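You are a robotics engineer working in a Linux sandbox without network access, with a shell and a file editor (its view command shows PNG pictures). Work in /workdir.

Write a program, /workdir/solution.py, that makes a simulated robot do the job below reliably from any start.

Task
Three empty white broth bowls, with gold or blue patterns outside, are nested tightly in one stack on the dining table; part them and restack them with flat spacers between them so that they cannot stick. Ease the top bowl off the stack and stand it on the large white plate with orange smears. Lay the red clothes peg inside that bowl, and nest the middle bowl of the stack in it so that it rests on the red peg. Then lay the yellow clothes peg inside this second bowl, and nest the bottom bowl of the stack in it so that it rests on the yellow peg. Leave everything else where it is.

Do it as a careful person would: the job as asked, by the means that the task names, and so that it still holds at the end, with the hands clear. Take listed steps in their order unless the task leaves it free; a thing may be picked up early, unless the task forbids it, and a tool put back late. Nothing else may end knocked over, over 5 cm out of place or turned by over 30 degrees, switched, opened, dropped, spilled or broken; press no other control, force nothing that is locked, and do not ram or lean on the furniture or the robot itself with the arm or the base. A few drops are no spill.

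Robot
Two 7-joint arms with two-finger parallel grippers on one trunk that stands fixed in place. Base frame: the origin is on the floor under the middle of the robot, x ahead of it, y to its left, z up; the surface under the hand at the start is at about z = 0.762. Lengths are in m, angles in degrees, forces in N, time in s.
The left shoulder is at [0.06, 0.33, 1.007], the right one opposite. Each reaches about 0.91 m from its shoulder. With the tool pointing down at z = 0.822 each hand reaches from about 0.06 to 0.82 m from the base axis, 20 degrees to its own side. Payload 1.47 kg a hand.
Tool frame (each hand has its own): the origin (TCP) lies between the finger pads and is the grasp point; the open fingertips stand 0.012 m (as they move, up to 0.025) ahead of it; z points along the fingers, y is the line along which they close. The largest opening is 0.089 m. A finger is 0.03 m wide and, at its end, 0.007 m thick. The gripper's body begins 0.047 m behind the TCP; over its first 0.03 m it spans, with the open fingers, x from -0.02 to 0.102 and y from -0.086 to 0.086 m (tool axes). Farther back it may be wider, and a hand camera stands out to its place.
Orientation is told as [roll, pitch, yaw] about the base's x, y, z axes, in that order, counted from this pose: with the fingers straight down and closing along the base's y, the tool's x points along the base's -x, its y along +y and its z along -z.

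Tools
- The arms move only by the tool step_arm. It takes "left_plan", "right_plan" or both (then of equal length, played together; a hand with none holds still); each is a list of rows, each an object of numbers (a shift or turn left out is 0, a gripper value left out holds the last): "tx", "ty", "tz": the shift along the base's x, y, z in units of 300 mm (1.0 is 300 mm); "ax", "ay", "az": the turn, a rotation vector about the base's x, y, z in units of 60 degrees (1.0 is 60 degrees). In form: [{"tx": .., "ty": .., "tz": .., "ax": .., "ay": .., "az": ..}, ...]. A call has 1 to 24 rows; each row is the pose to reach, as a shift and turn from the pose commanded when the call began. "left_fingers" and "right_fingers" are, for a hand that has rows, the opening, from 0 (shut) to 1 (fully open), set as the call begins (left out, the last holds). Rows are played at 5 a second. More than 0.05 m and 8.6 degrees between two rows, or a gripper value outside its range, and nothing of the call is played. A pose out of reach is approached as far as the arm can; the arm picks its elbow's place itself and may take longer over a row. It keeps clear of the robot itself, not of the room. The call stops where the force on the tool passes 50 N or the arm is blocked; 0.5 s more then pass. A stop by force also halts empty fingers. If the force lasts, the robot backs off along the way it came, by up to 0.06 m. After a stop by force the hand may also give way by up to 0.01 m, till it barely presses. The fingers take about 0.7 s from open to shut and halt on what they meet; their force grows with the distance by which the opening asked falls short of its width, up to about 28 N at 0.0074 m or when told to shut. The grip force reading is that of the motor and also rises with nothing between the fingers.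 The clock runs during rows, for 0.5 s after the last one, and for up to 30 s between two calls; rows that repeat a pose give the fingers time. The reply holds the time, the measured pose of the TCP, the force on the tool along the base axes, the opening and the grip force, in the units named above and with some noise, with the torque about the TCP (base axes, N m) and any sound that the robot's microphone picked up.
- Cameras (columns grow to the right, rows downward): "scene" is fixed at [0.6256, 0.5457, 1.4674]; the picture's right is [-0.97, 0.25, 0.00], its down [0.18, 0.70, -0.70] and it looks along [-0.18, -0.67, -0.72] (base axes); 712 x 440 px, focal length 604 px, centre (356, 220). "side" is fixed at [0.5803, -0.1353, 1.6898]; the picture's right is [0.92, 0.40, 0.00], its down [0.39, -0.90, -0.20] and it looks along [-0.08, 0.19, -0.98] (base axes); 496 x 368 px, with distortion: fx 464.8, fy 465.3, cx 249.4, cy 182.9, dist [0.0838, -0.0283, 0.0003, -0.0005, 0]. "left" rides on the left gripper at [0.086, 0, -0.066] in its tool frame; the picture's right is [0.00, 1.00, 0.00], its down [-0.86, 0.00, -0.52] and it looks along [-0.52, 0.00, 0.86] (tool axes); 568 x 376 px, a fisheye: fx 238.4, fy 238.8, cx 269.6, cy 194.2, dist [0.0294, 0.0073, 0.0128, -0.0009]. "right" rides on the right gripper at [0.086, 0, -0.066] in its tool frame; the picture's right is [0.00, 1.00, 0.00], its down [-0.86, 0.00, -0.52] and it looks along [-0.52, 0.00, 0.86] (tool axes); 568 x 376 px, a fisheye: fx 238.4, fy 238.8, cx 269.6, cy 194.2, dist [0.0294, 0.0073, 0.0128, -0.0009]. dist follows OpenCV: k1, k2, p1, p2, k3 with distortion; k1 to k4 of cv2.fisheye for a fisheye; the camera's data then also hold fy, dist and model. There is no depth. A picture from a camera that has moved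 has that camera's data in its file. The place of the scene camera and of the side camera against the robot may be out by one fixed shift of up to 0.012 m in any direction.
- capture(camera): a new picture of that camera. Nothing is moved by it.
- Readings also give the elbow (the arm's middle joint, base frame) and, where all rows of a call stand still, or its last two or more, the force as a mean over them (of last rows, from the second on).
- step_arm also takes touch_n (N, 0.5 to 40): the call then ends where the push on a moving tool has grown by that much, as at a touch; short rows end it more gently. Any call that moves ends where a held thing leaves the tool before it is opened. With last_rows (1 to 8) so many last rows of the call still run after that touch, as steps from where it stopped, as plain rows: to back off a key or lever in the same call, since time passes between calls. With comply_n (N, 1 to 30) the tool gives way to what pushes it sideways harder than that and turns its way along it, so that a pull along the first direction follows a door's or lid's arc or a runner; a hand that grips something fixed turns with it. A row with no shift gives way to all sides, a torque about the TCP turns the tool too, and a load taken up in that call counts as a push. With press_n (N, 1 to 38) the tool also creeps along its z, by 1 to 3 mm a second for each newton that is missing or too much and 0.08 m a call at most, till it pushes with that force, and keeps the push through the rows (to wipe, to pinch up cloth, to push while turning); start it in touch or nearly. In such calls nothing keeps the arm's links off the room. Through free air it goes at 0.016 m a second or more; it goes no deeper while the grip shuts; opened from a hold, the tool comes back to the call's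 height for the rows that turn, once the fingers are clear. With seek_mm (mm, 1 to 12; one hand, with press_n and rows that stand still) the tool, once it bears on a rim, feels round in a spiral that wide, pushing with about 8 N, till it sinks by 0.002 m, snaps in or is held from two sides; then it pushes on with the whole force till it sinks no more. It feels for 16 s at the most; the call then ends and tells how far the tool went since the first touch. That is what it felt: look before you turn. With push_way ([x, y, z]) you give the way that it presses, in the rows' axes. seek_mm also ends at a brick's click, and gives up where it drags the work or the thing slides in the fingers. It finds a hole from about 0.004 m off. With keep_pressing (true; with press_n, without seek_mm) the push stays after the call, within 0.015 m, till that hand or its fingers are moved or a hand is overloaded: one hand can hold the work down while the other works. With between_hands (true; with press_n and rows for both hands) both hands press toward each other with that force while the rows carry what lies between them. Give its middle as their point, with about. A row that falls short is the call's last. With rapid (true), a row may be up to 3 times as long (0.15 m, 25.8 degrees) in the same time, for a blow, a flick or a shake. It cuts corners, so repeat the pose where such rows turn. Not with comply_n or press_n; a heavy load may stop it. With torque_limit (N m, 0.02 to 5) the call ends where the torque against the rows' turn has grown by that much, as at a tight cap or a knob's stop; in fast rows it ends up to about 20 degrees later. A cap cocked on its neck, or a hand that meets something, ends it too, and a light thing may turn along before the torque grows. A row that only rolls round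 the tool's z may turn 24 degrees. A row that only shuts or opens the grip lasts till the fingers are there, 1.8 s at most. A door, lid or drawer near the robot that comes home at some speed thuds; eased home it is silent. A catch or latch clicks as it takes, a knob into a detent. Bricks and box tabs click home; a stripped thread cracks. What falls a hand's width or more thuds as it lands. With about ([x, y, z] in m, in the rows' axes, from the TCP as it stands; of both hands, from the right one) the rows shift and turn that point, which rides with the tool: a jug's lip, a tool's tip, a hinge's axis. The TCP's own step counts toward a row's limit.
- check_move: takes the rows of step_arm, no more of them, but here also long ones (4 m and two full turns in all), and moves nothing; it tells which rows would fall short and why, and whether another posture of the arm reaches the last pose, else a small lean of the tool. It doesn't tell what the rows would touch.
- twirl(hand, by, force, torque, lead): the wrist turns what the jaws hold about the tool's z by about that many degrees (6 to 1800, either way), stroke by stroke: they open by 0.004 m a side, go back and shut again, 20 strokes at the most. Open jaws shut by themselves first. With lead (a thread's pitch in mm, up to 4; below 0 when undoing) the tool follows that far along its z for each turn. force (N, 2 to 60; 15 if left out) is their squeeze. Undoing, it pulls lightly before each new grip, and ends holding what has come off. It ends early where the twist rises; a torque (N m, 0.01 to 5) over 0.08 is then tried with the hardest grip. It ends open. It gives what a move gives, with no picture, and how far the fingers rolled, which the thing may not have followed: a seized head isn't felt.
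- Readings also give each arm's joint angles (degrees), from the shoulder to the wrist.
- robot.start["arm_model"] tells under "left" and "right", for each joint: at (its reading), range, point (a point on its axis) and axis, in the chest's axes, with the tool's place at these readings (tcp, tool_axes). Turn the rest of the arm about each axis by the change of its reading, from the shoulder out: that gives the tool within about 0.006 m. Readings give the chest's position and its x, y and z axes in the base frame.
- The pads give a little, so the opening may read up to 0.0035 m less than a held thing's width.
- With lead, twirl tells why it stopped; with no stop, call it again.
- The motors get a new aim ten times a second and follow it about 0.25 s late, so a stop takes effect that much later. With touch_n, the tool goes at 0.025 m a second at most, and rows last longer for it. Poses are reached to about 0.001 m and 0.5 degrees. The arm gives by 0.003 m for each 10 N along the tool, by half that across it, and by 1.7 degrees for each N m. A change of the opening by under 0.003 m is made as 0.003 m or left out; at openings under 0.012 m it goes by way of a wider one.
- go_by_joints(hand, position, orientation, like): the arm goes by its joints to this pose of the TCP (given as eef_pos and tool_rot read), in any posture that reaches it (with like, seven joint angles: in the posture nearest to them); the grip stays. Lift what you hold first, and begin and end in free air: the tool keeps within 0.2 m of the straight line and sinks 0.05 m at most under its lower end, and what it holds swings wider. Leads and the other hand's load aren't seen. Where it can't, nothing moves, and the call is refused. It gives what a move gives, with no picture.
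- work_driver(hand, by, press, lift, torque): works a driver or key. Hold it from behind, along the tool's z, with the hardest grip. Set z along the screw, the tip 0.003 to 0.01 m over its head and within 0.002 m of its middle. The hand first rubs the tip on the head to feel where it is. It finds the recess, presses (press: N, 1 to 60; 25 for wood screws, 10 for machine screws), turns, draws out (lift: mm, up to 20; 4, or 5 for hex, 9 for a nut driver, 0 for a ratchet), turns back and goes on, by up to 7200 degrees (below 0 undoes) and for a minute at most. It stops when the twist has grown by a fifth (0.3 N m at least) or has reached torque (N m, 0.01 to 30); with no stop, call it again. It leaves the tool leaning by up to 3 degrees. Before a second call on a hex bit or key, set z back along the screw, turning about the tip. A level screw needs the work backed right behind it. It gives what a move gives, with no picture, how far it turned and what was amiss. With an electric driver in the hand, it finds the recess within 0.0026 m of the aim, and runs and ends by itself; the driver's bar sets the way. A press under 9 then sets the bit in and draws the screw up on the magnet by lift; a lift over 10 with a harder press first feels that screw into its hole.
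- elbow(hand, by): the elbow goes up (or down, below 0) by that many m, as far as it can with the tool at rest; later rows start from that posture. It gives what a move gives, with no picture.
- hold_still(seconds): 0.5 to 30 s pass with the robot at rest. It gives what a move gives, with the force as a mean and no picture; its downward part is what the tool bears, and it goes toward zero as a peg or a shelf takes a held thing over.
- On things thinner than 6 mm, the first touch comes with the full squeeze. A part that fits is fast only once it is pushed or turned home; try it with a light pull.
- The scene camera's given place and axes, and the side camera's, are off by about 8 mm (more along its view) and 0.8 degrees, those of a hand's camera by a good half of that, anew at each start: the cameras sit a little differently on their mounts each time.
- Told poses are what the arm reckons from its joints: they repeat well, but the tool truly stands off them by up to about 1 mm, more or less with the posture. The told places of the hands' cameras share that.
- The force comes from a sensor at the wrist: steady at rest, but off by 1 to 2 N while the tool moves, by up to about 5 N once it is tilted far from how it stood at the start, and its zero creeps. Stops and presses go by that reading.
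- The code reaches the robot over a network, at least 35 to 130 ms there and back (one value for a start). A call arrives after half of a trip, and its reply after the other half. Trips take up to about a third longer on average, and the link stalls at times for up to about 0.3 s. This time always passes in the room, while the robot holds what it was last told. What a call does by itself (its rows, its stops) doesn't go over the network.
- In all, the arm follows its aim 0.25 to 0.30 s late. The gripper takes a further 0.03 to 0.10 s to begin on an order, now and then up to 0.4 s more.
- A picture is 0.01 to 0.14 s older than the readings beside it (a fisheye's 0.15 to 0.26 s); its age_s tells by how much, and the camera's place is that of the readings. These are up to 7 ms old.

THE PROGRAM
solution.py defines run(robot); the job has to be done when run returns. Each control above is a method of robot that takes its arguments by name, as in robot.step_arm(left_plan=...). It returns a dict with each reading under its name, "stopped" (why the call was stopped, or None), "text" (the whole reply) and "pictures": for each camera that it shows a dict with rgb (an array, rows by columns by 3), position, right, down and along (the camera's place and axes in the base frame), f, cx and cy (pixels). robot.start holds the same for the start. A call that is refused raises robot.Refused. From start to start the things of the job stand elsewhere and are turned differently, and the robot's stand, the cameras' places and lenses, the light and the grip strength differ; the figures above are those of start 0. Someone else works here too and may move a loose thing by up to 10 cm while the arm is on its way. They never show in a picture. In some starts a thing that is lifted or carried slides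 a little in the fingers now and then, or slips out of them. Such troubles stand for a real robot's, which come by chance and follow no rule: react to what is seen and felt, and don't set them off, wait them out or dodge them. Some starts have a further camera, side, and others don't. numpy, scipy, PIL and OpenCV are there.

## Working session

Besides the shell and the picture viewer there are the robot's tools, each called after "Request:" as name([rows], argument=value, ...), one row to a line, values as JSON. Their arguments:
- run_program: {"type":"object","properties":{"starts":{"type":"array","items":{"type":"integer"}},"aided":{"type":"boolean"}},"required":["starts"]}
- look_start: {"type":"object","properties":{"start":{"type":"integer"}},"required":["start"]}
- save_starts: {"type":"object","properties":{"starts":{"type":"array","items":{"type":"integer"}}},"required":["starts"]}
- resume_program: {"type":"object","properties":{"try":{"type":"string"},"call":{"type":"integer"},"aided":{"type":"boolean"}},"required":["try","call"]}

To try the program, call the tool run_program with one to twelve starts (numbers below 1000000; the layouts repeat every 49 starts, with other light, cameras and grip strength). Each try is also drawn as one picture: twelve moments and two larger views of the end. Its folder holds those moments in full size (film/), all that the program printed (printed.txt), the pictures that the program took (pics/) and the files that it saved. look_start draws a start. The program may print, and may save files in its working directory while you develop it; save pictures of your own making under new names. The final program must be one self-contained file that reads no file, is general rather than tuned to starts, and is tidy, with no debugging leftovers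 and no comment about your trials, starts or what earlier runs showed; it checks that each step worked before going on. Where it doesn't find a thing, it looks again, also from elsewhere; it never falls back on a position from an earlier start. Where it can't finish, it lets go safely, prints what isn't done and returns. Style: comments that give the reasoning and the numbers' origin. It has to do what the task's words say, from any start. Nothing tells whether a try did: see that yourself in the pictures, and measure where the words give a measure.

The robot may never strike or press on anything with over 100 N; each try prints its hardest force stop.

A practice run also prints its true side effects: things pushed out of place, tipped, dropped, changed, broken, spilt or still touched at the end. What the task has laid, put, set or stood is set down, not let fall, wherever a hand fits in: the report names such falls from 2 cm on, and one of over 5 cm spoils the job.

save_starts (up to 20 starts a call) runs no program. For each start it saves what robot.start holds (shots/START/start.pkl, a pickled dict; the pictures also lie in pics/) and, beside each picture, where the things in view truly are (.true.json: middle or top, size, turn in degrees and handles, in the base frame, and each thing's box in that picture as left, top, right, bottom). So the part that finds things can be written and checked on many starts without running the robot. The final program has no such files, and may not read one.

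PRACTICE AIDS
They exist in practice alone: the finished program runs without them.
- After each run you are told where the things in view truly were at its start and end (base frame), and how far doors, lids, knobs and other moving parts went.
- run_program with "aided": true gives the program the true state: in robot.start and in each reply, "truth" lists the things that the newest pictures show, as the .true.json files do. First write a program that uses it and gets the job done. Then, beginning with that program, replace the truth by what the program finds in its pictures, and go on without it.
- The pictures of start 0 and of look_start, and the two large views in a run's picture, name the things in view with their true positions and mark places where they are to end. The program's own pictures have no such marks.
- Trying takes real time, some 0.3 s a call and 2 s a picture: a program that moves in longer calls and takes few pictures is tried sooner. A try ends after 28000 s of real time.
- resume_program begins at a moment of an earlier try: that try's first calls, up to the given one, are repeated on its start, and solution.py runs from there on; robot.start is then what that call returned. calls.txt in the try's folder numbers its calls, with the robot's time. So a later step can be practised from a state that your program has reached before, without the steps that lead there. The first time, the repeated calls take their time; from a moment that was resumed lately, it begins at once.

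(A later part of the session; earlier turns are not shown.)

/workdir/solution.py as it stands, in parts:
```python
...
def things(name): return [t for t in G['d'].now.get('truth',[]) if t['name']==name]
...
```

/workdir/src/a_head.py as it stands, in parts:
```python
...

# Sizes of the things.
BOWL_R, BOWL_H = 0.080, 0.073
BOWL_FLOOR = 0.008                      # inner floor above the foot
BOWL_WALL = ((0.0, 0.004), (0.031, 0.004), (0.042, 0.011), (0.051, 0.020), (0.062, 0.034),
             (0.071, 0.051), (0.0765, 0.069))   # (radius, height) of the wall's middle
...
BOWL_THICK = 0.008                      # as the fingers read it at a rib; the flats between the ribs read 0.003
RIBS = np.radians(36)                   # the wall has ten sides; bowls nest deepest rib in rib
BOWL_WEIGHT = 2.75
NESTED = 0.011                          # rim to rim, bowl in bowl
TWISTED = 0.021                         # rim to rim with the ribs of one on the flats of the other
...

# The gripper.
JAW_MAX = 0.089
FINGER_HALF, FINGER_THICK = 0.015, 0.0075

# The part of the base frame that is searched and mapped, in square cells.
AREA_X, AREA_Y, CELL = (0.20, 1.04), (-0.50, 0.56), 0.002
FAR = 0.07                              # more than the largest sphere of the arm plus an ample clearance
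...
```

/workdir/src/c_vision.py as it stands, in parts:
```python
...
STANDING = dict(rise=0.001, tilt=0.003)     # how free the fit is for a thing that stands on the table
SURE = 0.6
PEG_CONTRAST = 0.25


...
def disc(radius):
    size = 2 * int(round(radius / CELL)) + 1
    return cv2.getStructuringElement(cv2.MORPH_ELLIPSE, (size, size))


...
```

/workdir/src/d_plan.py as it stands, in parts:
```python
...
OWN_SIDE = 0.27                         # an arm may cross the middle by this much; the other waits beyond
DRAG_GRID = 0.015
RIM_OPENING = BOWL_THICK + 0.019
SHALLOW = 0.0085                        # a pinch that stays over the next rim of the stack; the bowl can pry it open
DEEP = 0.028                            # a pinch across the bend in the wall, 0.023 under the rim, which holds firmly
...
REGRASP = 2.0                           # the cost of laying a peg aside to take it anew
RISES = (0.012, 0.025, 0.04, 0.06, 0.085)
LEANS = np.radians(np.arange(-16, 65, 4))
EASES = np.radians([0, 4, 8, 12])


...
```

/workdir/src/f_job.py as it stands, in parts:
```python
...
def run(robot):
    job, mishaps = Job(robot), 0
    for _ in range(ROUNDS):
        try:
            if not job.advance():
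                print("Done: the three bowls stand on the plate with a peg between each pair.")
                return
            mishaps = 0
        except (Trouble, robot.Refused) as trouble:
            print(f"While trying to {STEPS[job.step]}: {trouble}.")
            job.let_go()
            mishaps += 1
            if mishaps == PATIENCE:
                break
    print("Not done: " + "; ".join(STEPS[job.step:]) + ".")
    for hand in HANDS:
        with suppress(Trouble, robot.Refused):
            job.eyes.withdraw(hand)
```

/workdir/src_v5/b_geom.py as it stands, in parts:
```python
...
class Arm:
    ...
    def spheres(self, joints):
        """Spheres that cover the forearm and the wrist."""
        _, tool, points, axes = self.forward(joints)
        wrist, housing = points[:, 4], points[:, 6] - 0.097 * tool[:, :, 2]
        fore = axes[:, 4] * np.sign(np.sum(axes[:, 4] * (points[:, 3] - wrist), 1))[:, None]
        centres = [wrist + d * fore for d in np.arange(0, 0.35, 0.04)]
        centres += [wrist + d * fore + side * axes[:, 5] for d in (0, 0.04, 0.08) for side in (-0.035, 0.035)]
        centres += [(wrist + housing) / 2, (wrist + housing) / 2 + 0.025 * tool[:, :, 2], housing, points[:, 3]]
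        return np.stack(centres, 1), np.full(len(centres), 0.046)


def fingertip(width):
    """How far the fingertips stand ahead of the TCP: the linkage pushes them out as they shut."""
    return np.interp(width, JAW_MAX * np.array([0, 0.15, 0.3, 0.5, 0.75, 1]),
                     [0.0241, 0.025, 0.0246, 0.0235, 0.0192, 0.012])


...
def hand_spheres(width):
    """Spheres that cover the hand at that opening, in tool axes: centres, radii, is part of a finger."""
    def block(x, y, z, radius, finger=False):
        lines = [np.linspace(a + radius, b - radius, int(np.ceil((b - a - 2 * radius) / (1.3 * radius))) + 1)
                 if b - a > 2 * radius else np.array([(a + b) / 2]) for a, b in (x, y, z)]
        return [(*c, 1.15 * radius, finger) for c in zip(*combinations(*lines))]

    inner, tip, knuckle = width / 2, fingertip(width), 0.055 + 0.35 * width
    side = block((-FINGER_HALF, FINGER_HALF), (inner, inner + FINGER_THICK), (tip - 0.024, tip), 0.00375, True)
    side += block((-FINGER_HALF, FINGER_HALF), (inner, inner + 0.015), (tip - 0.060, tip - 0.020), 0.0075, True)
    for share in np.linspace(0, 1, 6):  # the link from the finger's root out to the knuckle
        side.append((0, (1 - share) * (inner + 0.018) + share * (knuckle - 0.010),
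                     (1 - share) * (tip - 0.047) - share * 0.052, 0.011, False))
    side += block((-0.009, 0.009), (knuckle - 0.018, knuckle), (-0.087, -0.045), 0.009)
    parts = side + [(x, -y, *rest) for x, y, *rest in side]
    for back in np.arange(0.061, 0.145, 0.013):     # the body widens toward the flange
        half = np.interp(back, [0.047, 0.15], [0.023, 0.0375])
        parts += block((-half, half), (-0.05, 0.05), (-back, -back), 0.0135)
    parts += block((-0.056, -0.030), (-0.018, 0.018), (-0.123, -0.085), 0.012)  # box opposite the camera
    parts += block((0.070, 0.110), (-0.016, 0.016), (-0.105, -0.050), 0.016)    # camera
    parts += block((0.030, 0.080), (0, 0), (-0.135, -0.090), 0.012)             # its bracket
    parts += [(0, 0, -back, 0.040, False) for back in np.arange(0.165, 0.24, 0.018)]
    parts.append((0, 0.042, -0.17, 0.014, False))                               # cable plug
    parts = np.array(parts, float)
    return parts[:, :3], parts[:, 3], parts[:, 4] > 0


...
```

```bash
cd /workdir && cp -r src src_v6 && sed -n '/^def find_standing/,$p' src/c_vision.py; python dev/build.py; awk 'length>120{print FILENAME": "FNR": "length}' solution.py; python -m pyflakes solution.py 2>&1 | head; python -m pycodestyle --max-line-length=120 solution.py 2>&1 | head
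```

```text
def find_standing(views, kind, height):
    """The clearest rim of that kind and height on the table, or None."""
    fits = [fit_ring(views, kind, guess, **STANDING) for guess in ring_candidates(views, kind, [TABLE + height], 3)]
    ring, support, sight = max(fits, key=lambda fit: fit[1] * min(fit[2], 1.2))
    return Ring(np.r_[ring.centre[:2], TABLE + height]) if support > SURE and sight > 0.8 else None


def find_bowls(views, mug, handle, sites):
    """The top rims of all bowls; round the sites also those of bowls that have slipped and lie askew. Each
    rim that is found is marked in the views, so that one partly behind it is judged by the rest."""
    found = []
    for kind, reaches, least in ((TIPPED, (6, 4, 3, 2), 1.6), (BOWL, (5, 3, 2), 1.1)):
        guesses = (ring_candidates(views, BOWL, np.arange(BOWL_H, BOWL_H + 0.065, NESTED / 2) + TABLE, 5)
                   if kind is BOWL else [guess for site in sites for guess in tipped_candidates(views, site)])
        while True:
            fits = [fit_ring(views, kind, guess, reaches) for guess in guesses
                    if all(gap(guess.centre, rim.centre) > 0.04 for rim in found)]
            # From a level guess a fit gets only part of the way to a rim that leans, so let it go on.
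            fits += [fit_ring(views, kind, ring, (8, 6, 4, 3, 2)) for ring, support, _ in fits
                     if kind is BOWL and support > 0.4 and ring.tilt > LEVEL]
            fits = [(support, ring) for ring, support, sight in fits
                    if support > SURE and support * sight > least and ring.centre[2] > TABLE + BOWL_H - 0.012
                    and (kind is BOWL or ring.askew)]
            if not fits:
                break
            found.append(max(fits, key=lambda fit: fit[0])[1])
            for view in views:
                view.cover(mug, handle, found)
    return tuple(found)


def mosaic(views, colour, points, labels=0, reference=None):
    """A colour measure at the points, as a mean over the views that see them; NaN where none does.
    With a reference, each view's values are counted from its median over that part of the points."""
    total = weight = 0
    for view in views:
        values, visible = view.look(view.colours[colour], points, labels)
        if reference is not None and np.any(visible & reference):
            values -= np.median(values[visible & reference])
        share = visible * view.detail(points)
        total, weight = total + share * values, weight + share
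    return np.where(weight > 0, total / np.maximum(weight, 1e-12), np.nan)


def is_smeared(views, plate):
    """Whether there is orange on the plate. The saucer's purple smears aren't yellow at all."""
    radius, angle = combinations(np.arange(0.01, 0.085, 0.004), np.linspace(0, 2 * np.pi, 90))
    yellow = mosaic(views, "yellow", plate.centre + radius[:, None] * level(angle) - (PLATE_H - PLATE_FLOOR) * UP)
    return np.mean(yellow > np.median(yellow[np.isfinite(yellow)]) + 0.1) > 0.01 if np.isfinite(yellow).any() else False


def find_handle(views, mug):
    """The heading in which the mug's colour shows beside it, at the handle's top, in every view."""
    angles = np.radians(np.arange(0, 360, 1.5))
    points = mug.centre - 0.014 * UP + np.arange(0.055, 0.074, 0.003)[:, None, None] * level(angles)
    values, visible = np.transpose([view.look(view.colours["red"], points) for view in views], (1, 0, 2, 3))
    least = np.where(visible > 0, values, np.inf).min(0)
    return angles[gaussian_filter(np.where(np.isfinite(least), least, 0).mean(0), 3, mode="wrap").argmax()]


def find_scene(views, sites=()):
    """The mug, the bowls and the plate; tall things first, since they hide parts of the lower ones."""
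    for view in views:
        view.cover(None, 0, ())
    mug = find_standing(views, MUG, MUG_H)
    handle = find_handle(views, mug) if mug else 0.0
    for view in views:
        view.cover(mug, handle, ())
    bowls = find_bowls(views, mug, handle, sites)
    return Scene(find_standing(views, PLATE, PLATE_H), mug, handle, bowls=bowls)


# ---------------------------------------------------------------- finding pegs and the other things

def disc(radius):
    size = 2 * int(round(radius / CELL)) + 1
    return cv2.getStructuringElement(cv2.MORPH_ELLIPSE, (size, size))


def peg_shows(view, scene, colour, peg):
    """How much more of the colour a view shows on the peg than beside it; None if it is out of sight."""
    along, across = combinations(np.linspace(-0.42, 0.42, 15) * PEG_L, (-0.017, -0.004, 0.004, 0.017))
    points = peg.centre + along[:, None] * level(peg.heading) + across[:, None] * level(peg.heading + np.pi / 2)
    values, visible = view.look(view.colours[colour], points, scene.bowl_at(peg.centre))
    on, beside = visible & (np.abs(across) < 0.01), visible & (np.abs(across) > 0.01)
    return np.mean(values[on]) - np.median(values[beside]) if on.sum() > 9 and beside.sum() > 3 else None


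def find_peg(views, scene, colour):
    """The clearest streak of that colour that has a peg's size, or None."""
    points = area_points(0)
    points[..., 2] = scene.support(points) + PEG_H / 2
    values = mosaic(views, colour, points, scene.bowl_at(points))
    seen = np.isfinite(values)

    # The top-hat filter keeps what is narrower than 0.03. Where nothing is seen, the nearest
    # value stands in, so that no narrow leftovers of wide things arise there.
    nearest = distance_transform_edt(~seen, return_distances=False, return_indices=True)
    contrast = cv2.morphologyEx(np.float32(np.nan_to_num(values[tuple(nearest)])), cv2.MORPH_TOPHAT, disc(0.016)) * seen
    best, most = None, PEG_CONTRAST
    for threshold in (0.2, 0.3, 0.45, 0.6):
        # The closing bridges the steel spring in the peg's middle.
        blobs = cv2.connectedComponents(cv2.morphologyEx(np.uint8(contrast > threshold), cv2.MORPH_CLOSE, disc(0.004)))[1]
        for index in np.flatnonzero(np.bincount(blobs.ravel())[1:] > 0.3 * PEG_L * PEG_W / CELL ** 2) + 1:
            part = blobs == index
            part &= contrast > 0.25 * np.percentile(contrast[part], 90)
            places = points[part][:, :2]
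            axes = np.linalg.eigh(np.cov(places.T, aweights=contrast[part]))[1][:, ::-1]
            low, high = np.percentile(places @ axes, [0.5, 99.5], 0)
            length, width = high - low
            if abs(length - PEG_L) > 0.015 or width > 0.028:
                continue
            centre = np.r_[axes @ [(low[0] + high[0]) / 2, np.average(places @ axes[:, 1], weights=contrast[part])], 0]
            peg = Peg(centre + (scene.support(centre) + PEG_H / 2) * UP, np.arctan2(axes[1, 0], axes[0, 0]))

            # Something on the floor lines up with a place on the table from one viewpoint only.
            shows = sorted(filter(None, (peg_shows(view, scene, colour, peg) for view in views)), reverse=True)
            agreed = shows[min(len(views), 2) - 1:]
            if agreed and agreed[0] > most + 0.05 * (best is not None):
                best, most = peg, agreed[0]
    return best


def peg_overhang(view, colour, end, along):
    """How much farther than expected a held peg's end on the camera's side sticks out; 0 if that doesn't show.
    Seen from above against a white bowl, the end's lower edge is where the colour stops."""
    offsets, across = np.arange(-0.02, 0.0201, 0.0005), unit(np.cross(UP, along))
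    points = (end - PEG_H / 2 * np.cross(along, across) + offsets[:, None, None] * along
              + np.arange(-0.009, 0.0091, 0.0005)[:, None] * across)
    profile = view.look(view.colours[colour], points)[0].max(1)
    falls = profile[:-4] - profile[4:]
    return offsets[2:-2][falls.argmax()] if falls.max() > 0.15 else 0.0


def convex(mask):
    return cv2.fillConvexPoly(np.zeros(mask.shape, np.uint8), cv2.convexHull(cv2.findNonZero(np.uint8(mask))), 1)


def map_table(views, scene, pegs):
    """Maps of the distance from the low things, and of how far the table top surely goes on."""
    points = area_points(TABLE)
    known = gap(points, scene.plate.centre) < PLATE_R + 0.006
    for rim in scene.bowls:
        known |= gap(points, rim.centre) < BOWL_R
    if scene.mug:
        known |= line_gap(points, scene.mug.centre, scene.handle, 0, MUG_HANDLE) < 0.015
        known |= gap(points, scene.mug.centre) < MUG_R + 0.006
    for peg in pegs:
        known |= line_gap(points, peg.centre, peg.heading, -PEG_L / 2, PEG_L / 2) < 0.016
    between_things = (convex(known) > 0) & ~known

    # The cloth is a pale blue-grey. A place is taken if it is far darker or redder than that in all
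    # views; the white saucer can't be told from glare like this, so it is found by its rim.
    taken = np.zeros_like(known)
    for height in (0.004, LOW_H - 0.005):
        seen, free = np.zeros(known.shape, int), np.zeros_like(known)
        for view in views:
            pixels = view.camera.project(points + height * UP)
            visible = sample(view.labels, pixels, 0) == 0
            if np.sum(visible & between_things) > 300:
                white, red = (sample(view.colours[name], pixels) for name in ("white", "red"))
                seen += visible
                free |= (visible & (white > np.median(white[visible & between_things]) - 0.8)
                         & (red < np.percentile(red[visible & between_things], 30) + 0.2))
        taken |= (seen > 1) & ~free
    taken = cv2.morphologyEx(np.uint8(taken & ~known), cv2.MORPH_OPEN, disc(0.004))
    saucer = find_standing(views, SAUCER, PLATE_H)
    if saucer:
        taken[gap(points, saucer.centre) < SAUCER.radius] = 1

    # The table is convex, so it goes on between the things that stand on it, and a little beyond
    # them where it is still bright; the floor and the hanging cloth are darker.
    bright = np.uint8(mosaic(views, "white", points, reference=between_things) > -0.2)
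    bright = cv2.morphologyEx(bright, cv2.MORPH_OPEN, disc(0.012))
    top = convex((bright > 0) & (distance_transform_edt(1 - convex(known)) * CELL < 0.07))
    return distance_transform_edt(1 - taken) * CELL, distance_transform_edt(top) * CELL
1910 lines
solution.py: 808: 122
python3.13: No module named pyflakes
python3.13: No module named pycodestyle
```

```bash
cd /workdir && python - <<'EOF'
def sub(path, old, new, n=1):
    s=open(path).read(); assert s.count(old)==n, (path, old, s.count(old)); open(path,'w').write(s.replace(old,new))
A,B,C,D,E,F=['src/'+n for n in ('a_head.py','b_geom.py','c_vision.py','d_plan.py','e_drive.py','f_job.py')]
sub(A,'''# Sizes of the things.
''','''# Sizes of the things, as measured on them.
''')
sub(A,'''BOWL_WEIGHT = 2.75
''','''BOWL_WEIGHT = 2.75                      # as the wrist reads it
''')
sub(A,'''# The gripper.
''','''# The gripper, as given.
''')
sub(A,'''# The part of the base frame that is searched and mapped, in square cells.
''','''# The part of the base frame that is searched and mapped, in square cells: what the hands can work on.
''')
sub(B,'''        """Spheres that cover the forearm and the wrist."""''','''        """Spheres that cover the forearm and the wrist, which are about 0.09 thick."""''')
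sub(B,'''    """How far the fingertips stand ahead of the TCP: the linkage pushes them out as they shut."""''',
'''    """How far the fingertips stand ahead of the TCP: the linkage pushes them out from 0.012 to 0.025 as they shut."""''')
sub(B,'''    """Spheres that cover the hand at that opening, in tool axes: centres, radii, is part of a finger."""''',
'''    """Spheres that cover the hand at that opening, in tool axes: centres, radii, is part of a finger.
    The sizes are the given ones, filled in from pictures of the hand."""''')
sub(C,'''SURE = 0.6
PEG_CONTRAST = 0.25
''','''SURE = 0.6                                  # share of a rim on an edge; a circle that only grazes things gets less
PEG_CONTRAST = 0.25                         # in the colour measures: more than shading gives, less than a dull peg
''')
sub(C,'''        blobs = cv2.connectedComponents(cv2.morphologyEx(np.uint8(contrast > threshold), cv2.MORPH_CLOSE, disc(0.004)))[1]
''','''        streaks = cv2.morphologyEx(np.uint8(contrast > threshold), cv2.MORPH_CLOSE, disc(0.004))
        blobs = cv2.connectedComponents(streaks)[1]
''')
sub(D,'''DRAG_GRID = 0.015
RIM_OPENING = BOWL_THICK + 0.019
''','''DRAG_GRID = 0.015                       # steps of a peg's slide, about its own width
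RIM_OPENING = BOWL_THICK + 0.019        # each finger passes a rim with three times the error of sight to spare
''')
sub(D,'''RISES = (0.012, 0.025, 0.04, 0.06, 0.085)
LEANS = np.radians(np.arange(-16, 65, 4))
EASES = np.radians([0, 4, 8, 12])
''','''RISES = (0.012, 0.025, 0.04, 0.06, 0.085)   # heights at which the way up from a pose is checked
LEANS = np.radians(np.arange(-16, 65, 4))   # of a hand that pinches a peg; the more it leans, the farther it reaches
EASES = np.radians([0, 4, 8, 12])           # by which it may stand more upright to lay the peg
''')
sub(F,'''        except (Trouble, robot.Refused) as trouble:
''','''        except (Trouble, robot.Refused, ValueError, cv2.error) as trouble:  # the last two: pictures that show nothing
''')
EOF
python dev/build.py && cat > dev/lint.py <<'EOF'
import ast,re,collections
src=open('/workdir/solution.py').read(); tree=ast.parse(src)
loads=collections.Counter(n.id for n in ast.walk(tree) if isinstance(n,ast.Name) and isinstance(n.ctx,ast.Load))
attrs=collections.Counter(n.attr for n in ast.walk(tree) if isinstance(n,ast.Attribute) and isinstance(n.ctx,ast.Load))
for n in tree.body:
    names=[]
    if isinstance(n,(ast.Import,ast.ImportFrom)): names=[a.asname or a.name for a in n.names]
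    elif isinstance(n,(ast.FunctionDef,ast.ClassDef)): names=[n.name]
    elif isinstance(n,ast.Assign): names=[x.id for t in n.targets for x in ast.walk(t) if isinstance(x,ast.Name)]
    for x in names:
        if not loads[x] and x!='run': print('unused',x)
    if isinstance(n,ast.ClassDef):
        for m in n.body:
            if isinstance(m,ast.FunctionDef) and not attrs[m.name] and not m.name.startswith('__'): print('unused method',m.name)
            if isinstance(m,ast.AnnAssign) and not attrs[m.target.id]: print('unused field',m.target.id)
for f in ast.walk(tree):
    if isinstance(f,ast.FunctionDef):
        used={n.id for n in ast.walk(f) if isinstance(n,ast.Name) and isinstance(n.ctx,ast.Load)}
        st={n.id for n in ast.walk(f) if isinstance(n,ast.Name) and isinstance(n.ctx,ast.Store)}|{a.arg for a in f.args.args}
        for x in st-used-{'_','self'}: print('unused local',f.name,x)
for n in ast.walk(tree):
    if isinstance(n,ast.Attribute) and isinstance(n.ctx,ast.Store) and not attrs[n.attr]: print('unused attr',n.attr)
for i,l in enumerate(src.split('\n'),1):
    if len(l)>120 or l!=l.rstrip(): print('line',i,len(l))
    if re.search(r'\b(trial|tried|start \d|runs?|practice|debug|truth|layout)\b',l.split('#')[-1] if '#' in l else '') : print('word',i,l.strip())
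if '\n\n\n\n' in src: print('3 blank lines')
EOF
python dev/lint.py; sed -n '/^    def deepen_hold/,/^    def check_seat/p' solution.py
```

```text
1912 lines
unused BOWL_FLOOR
    def deepen_hold(self, hand, scene, nest):
        """A nested bowl offers only its very edge. Set back twisted by half a side and tipped a little,
        it stands high enough to be taken by its wall; if it sinks back, that is done again."""
        driver, planner = self.driver, Planner(self.driver.arms, scene)
        for _ in range(3):
            rim, pose = self.held_rim(hand), driver.pose(hand)
            lack = DEEP - pinch_depth(rim, pose)
            plan = lack > 0.0035 and planner.bowl_drop(
                hand, driver.joints(hand), pose, rim, nest.raised(TWISTED), self.rib + RIBS / 2, DEEP)
            if not plan:
                return
            driver.glide(hand, plan.at + 0.012 * UP, plan.axes, step=0.005)
            high = driver.touch_down(hand, plan.at[2], BOWL_WEIGHT + 0.3)
            if high > 0.005:            # it has sagged, and there is no telling how it will lie
                driver.jaws(hand, RIM_OPENING)
                raise Trouble("the bowl slid in the fingers")
            if np.isfinite(high):
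                self.regrip(hand, lack + high, 0.012)

    def regrip(self, hand, deeper, lift):
        """Let go of the bowl where it rests, pinch it that much deeper and lift it again."""
        driver, pose, (then, rim) = self.driver, self.driver.pose(hand), self.in_hand
        driver.jaws(hand, RIM_OPENING)
        driver.creep(hand, pose.at + deeper * pose.axes[:, 2])
        driver.jaws(hand, 0)
        self.in_hand = driver.pose(hand), rim.carried(then, pose)
        driver.shift(hand, lift * UP, step=0.003)

    def held_rim(self, hand, view=None):
        """Where the held bowl's rim is now; it may have slid in the fingers since it was last seen."""
        if not self.holds(hand):
            raise Trouble("the bowl slipped out of the fingers")
        view = view or self.eyes.view(hand)
        pose, (then, rim) = self.driver.pose(hand), self.in_hand
        guess, pinch = rim.carried(then, pose), pose.at + 0.02 * pose.axes[:, 2]
        rim, support, _ = fit_ring([view], BOWL, guess, (8, 5, 3, 2), 0.005, 0.05, pinch)
        if support < 0.85:
            rough = slid_ring(view, guess, pinch, pose.axes[:, 2])
            other, better, _ = fit_ring([view], BOWL, rough, (5, 3, 2), 0.005, 0.05, pinch)
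            rim, support = (other, better) if better > support + 0.08 else (rim, support)
        rim = rim if support > SURE else guess
        self.in_hand = pose, rim
        return rim

    def set_bowl(self, hand, scene, seat, rib, under, strict=True):
        """Carry the held bowl over and set it down. If strict, let go only where it sits as it should."""
        driver = self.driver
        rim, pose, room = self.held_rim(hand), driver.pose(hand), scene.room_under(seat)
        plan = Planner(driver.arms, scene).bowl_drop(
            hand, driver.joints(hand), pose, rim, seat, rib, pinch_depth(rim, pose))
        centres, radii = bowl_spheres(rim)
        self.carry(hand, scene, plan, ((centres - pose.at) @ pose.axes, radii), 0.015)

        view = self.eyes.view(hand)
        rim = self.held_rim(hand, view)
        if strict:
            seat = self.check_seat(hand, scene, under, rim, view)
        self.poise(hand, rim, seat, room, 0.025)

        # A deep hold lets the bowl into another one only tipped. There it is taken higher up, and set level.
        for last in (False, True):
            height, excess = self.poise(hand, self.held_rim(hand), seat, room, 0.010)
            high = driver.touch_down(hand, height, BOWL_WEIGHT + 0.3)
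            if not self.holds(hand):
                raise Trouble("the bowl slipped out of the fingers")
            if strict and not -0.0055 < high < 0.009:
                raise Trouble("the bowl didn't come to rest at the right height")
            if last or excess < 0.002:
                break
            self.regrip(hand, -excess, 0.008)
            if not self.holds(hand):    # it has sunk level by itself, out of the fingers' reach
                break
        driver.jaws(hand, RIM_OPENING)
        driver.shift(hand, -0.045 * driver.pose(hand).axes[:, 2], step=0.01)

    def poise(self, hand, rim, seat, room, height):
        """Bring the held bowl that high over its seat, tipped as little as the fingertips need.
        Gives the TCP's height with the bowl seated, and by how much the pinch is too deep to set it level."""
        pose = self.driver.pose(hand)
        tilt = tipping(pinch_depth(rim, pose), room)
        attitude = settling(rim, pose, tilt)
        at, axes = seat.centre + attitude @ (pose.at - rim.centre), attitude @ pose.axes
        self.driver.glide(hand, at + max(rim.centre[2] - seat.centre[2], height) * UP, axes, step=0.005)
        self.driver.creep(hand, at + height * UP, axes)
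        return at[2], BOWL_R * np.sin(tilt)

    def check_seat(self, hand, scene, under, held, view):
```

```bash
cd /workdir && python - <<'EOF'
def sub(path, old, new, n=1):
    s=open(path).read(); assert s.count(old)==n, (path, old, s.count(old)); open(path,'w').write(s.replace(old,new))
A,F='src/a_head.py','src/f_job.py'
sub(A,'''BOWL_FLOOR = 0.008                      # inner floor above the foot
''','')
sub(F,'''            if strict and not -0.0055 < high < 0.009:
''','''            if strict and not -0.0055 < high < 0.009 + 0.4 * excess:    # tipped, the foot's edge touches sooner
''')
EOF
python dev/build.py && python dev/lint.py
```

```text
1911 lines
```

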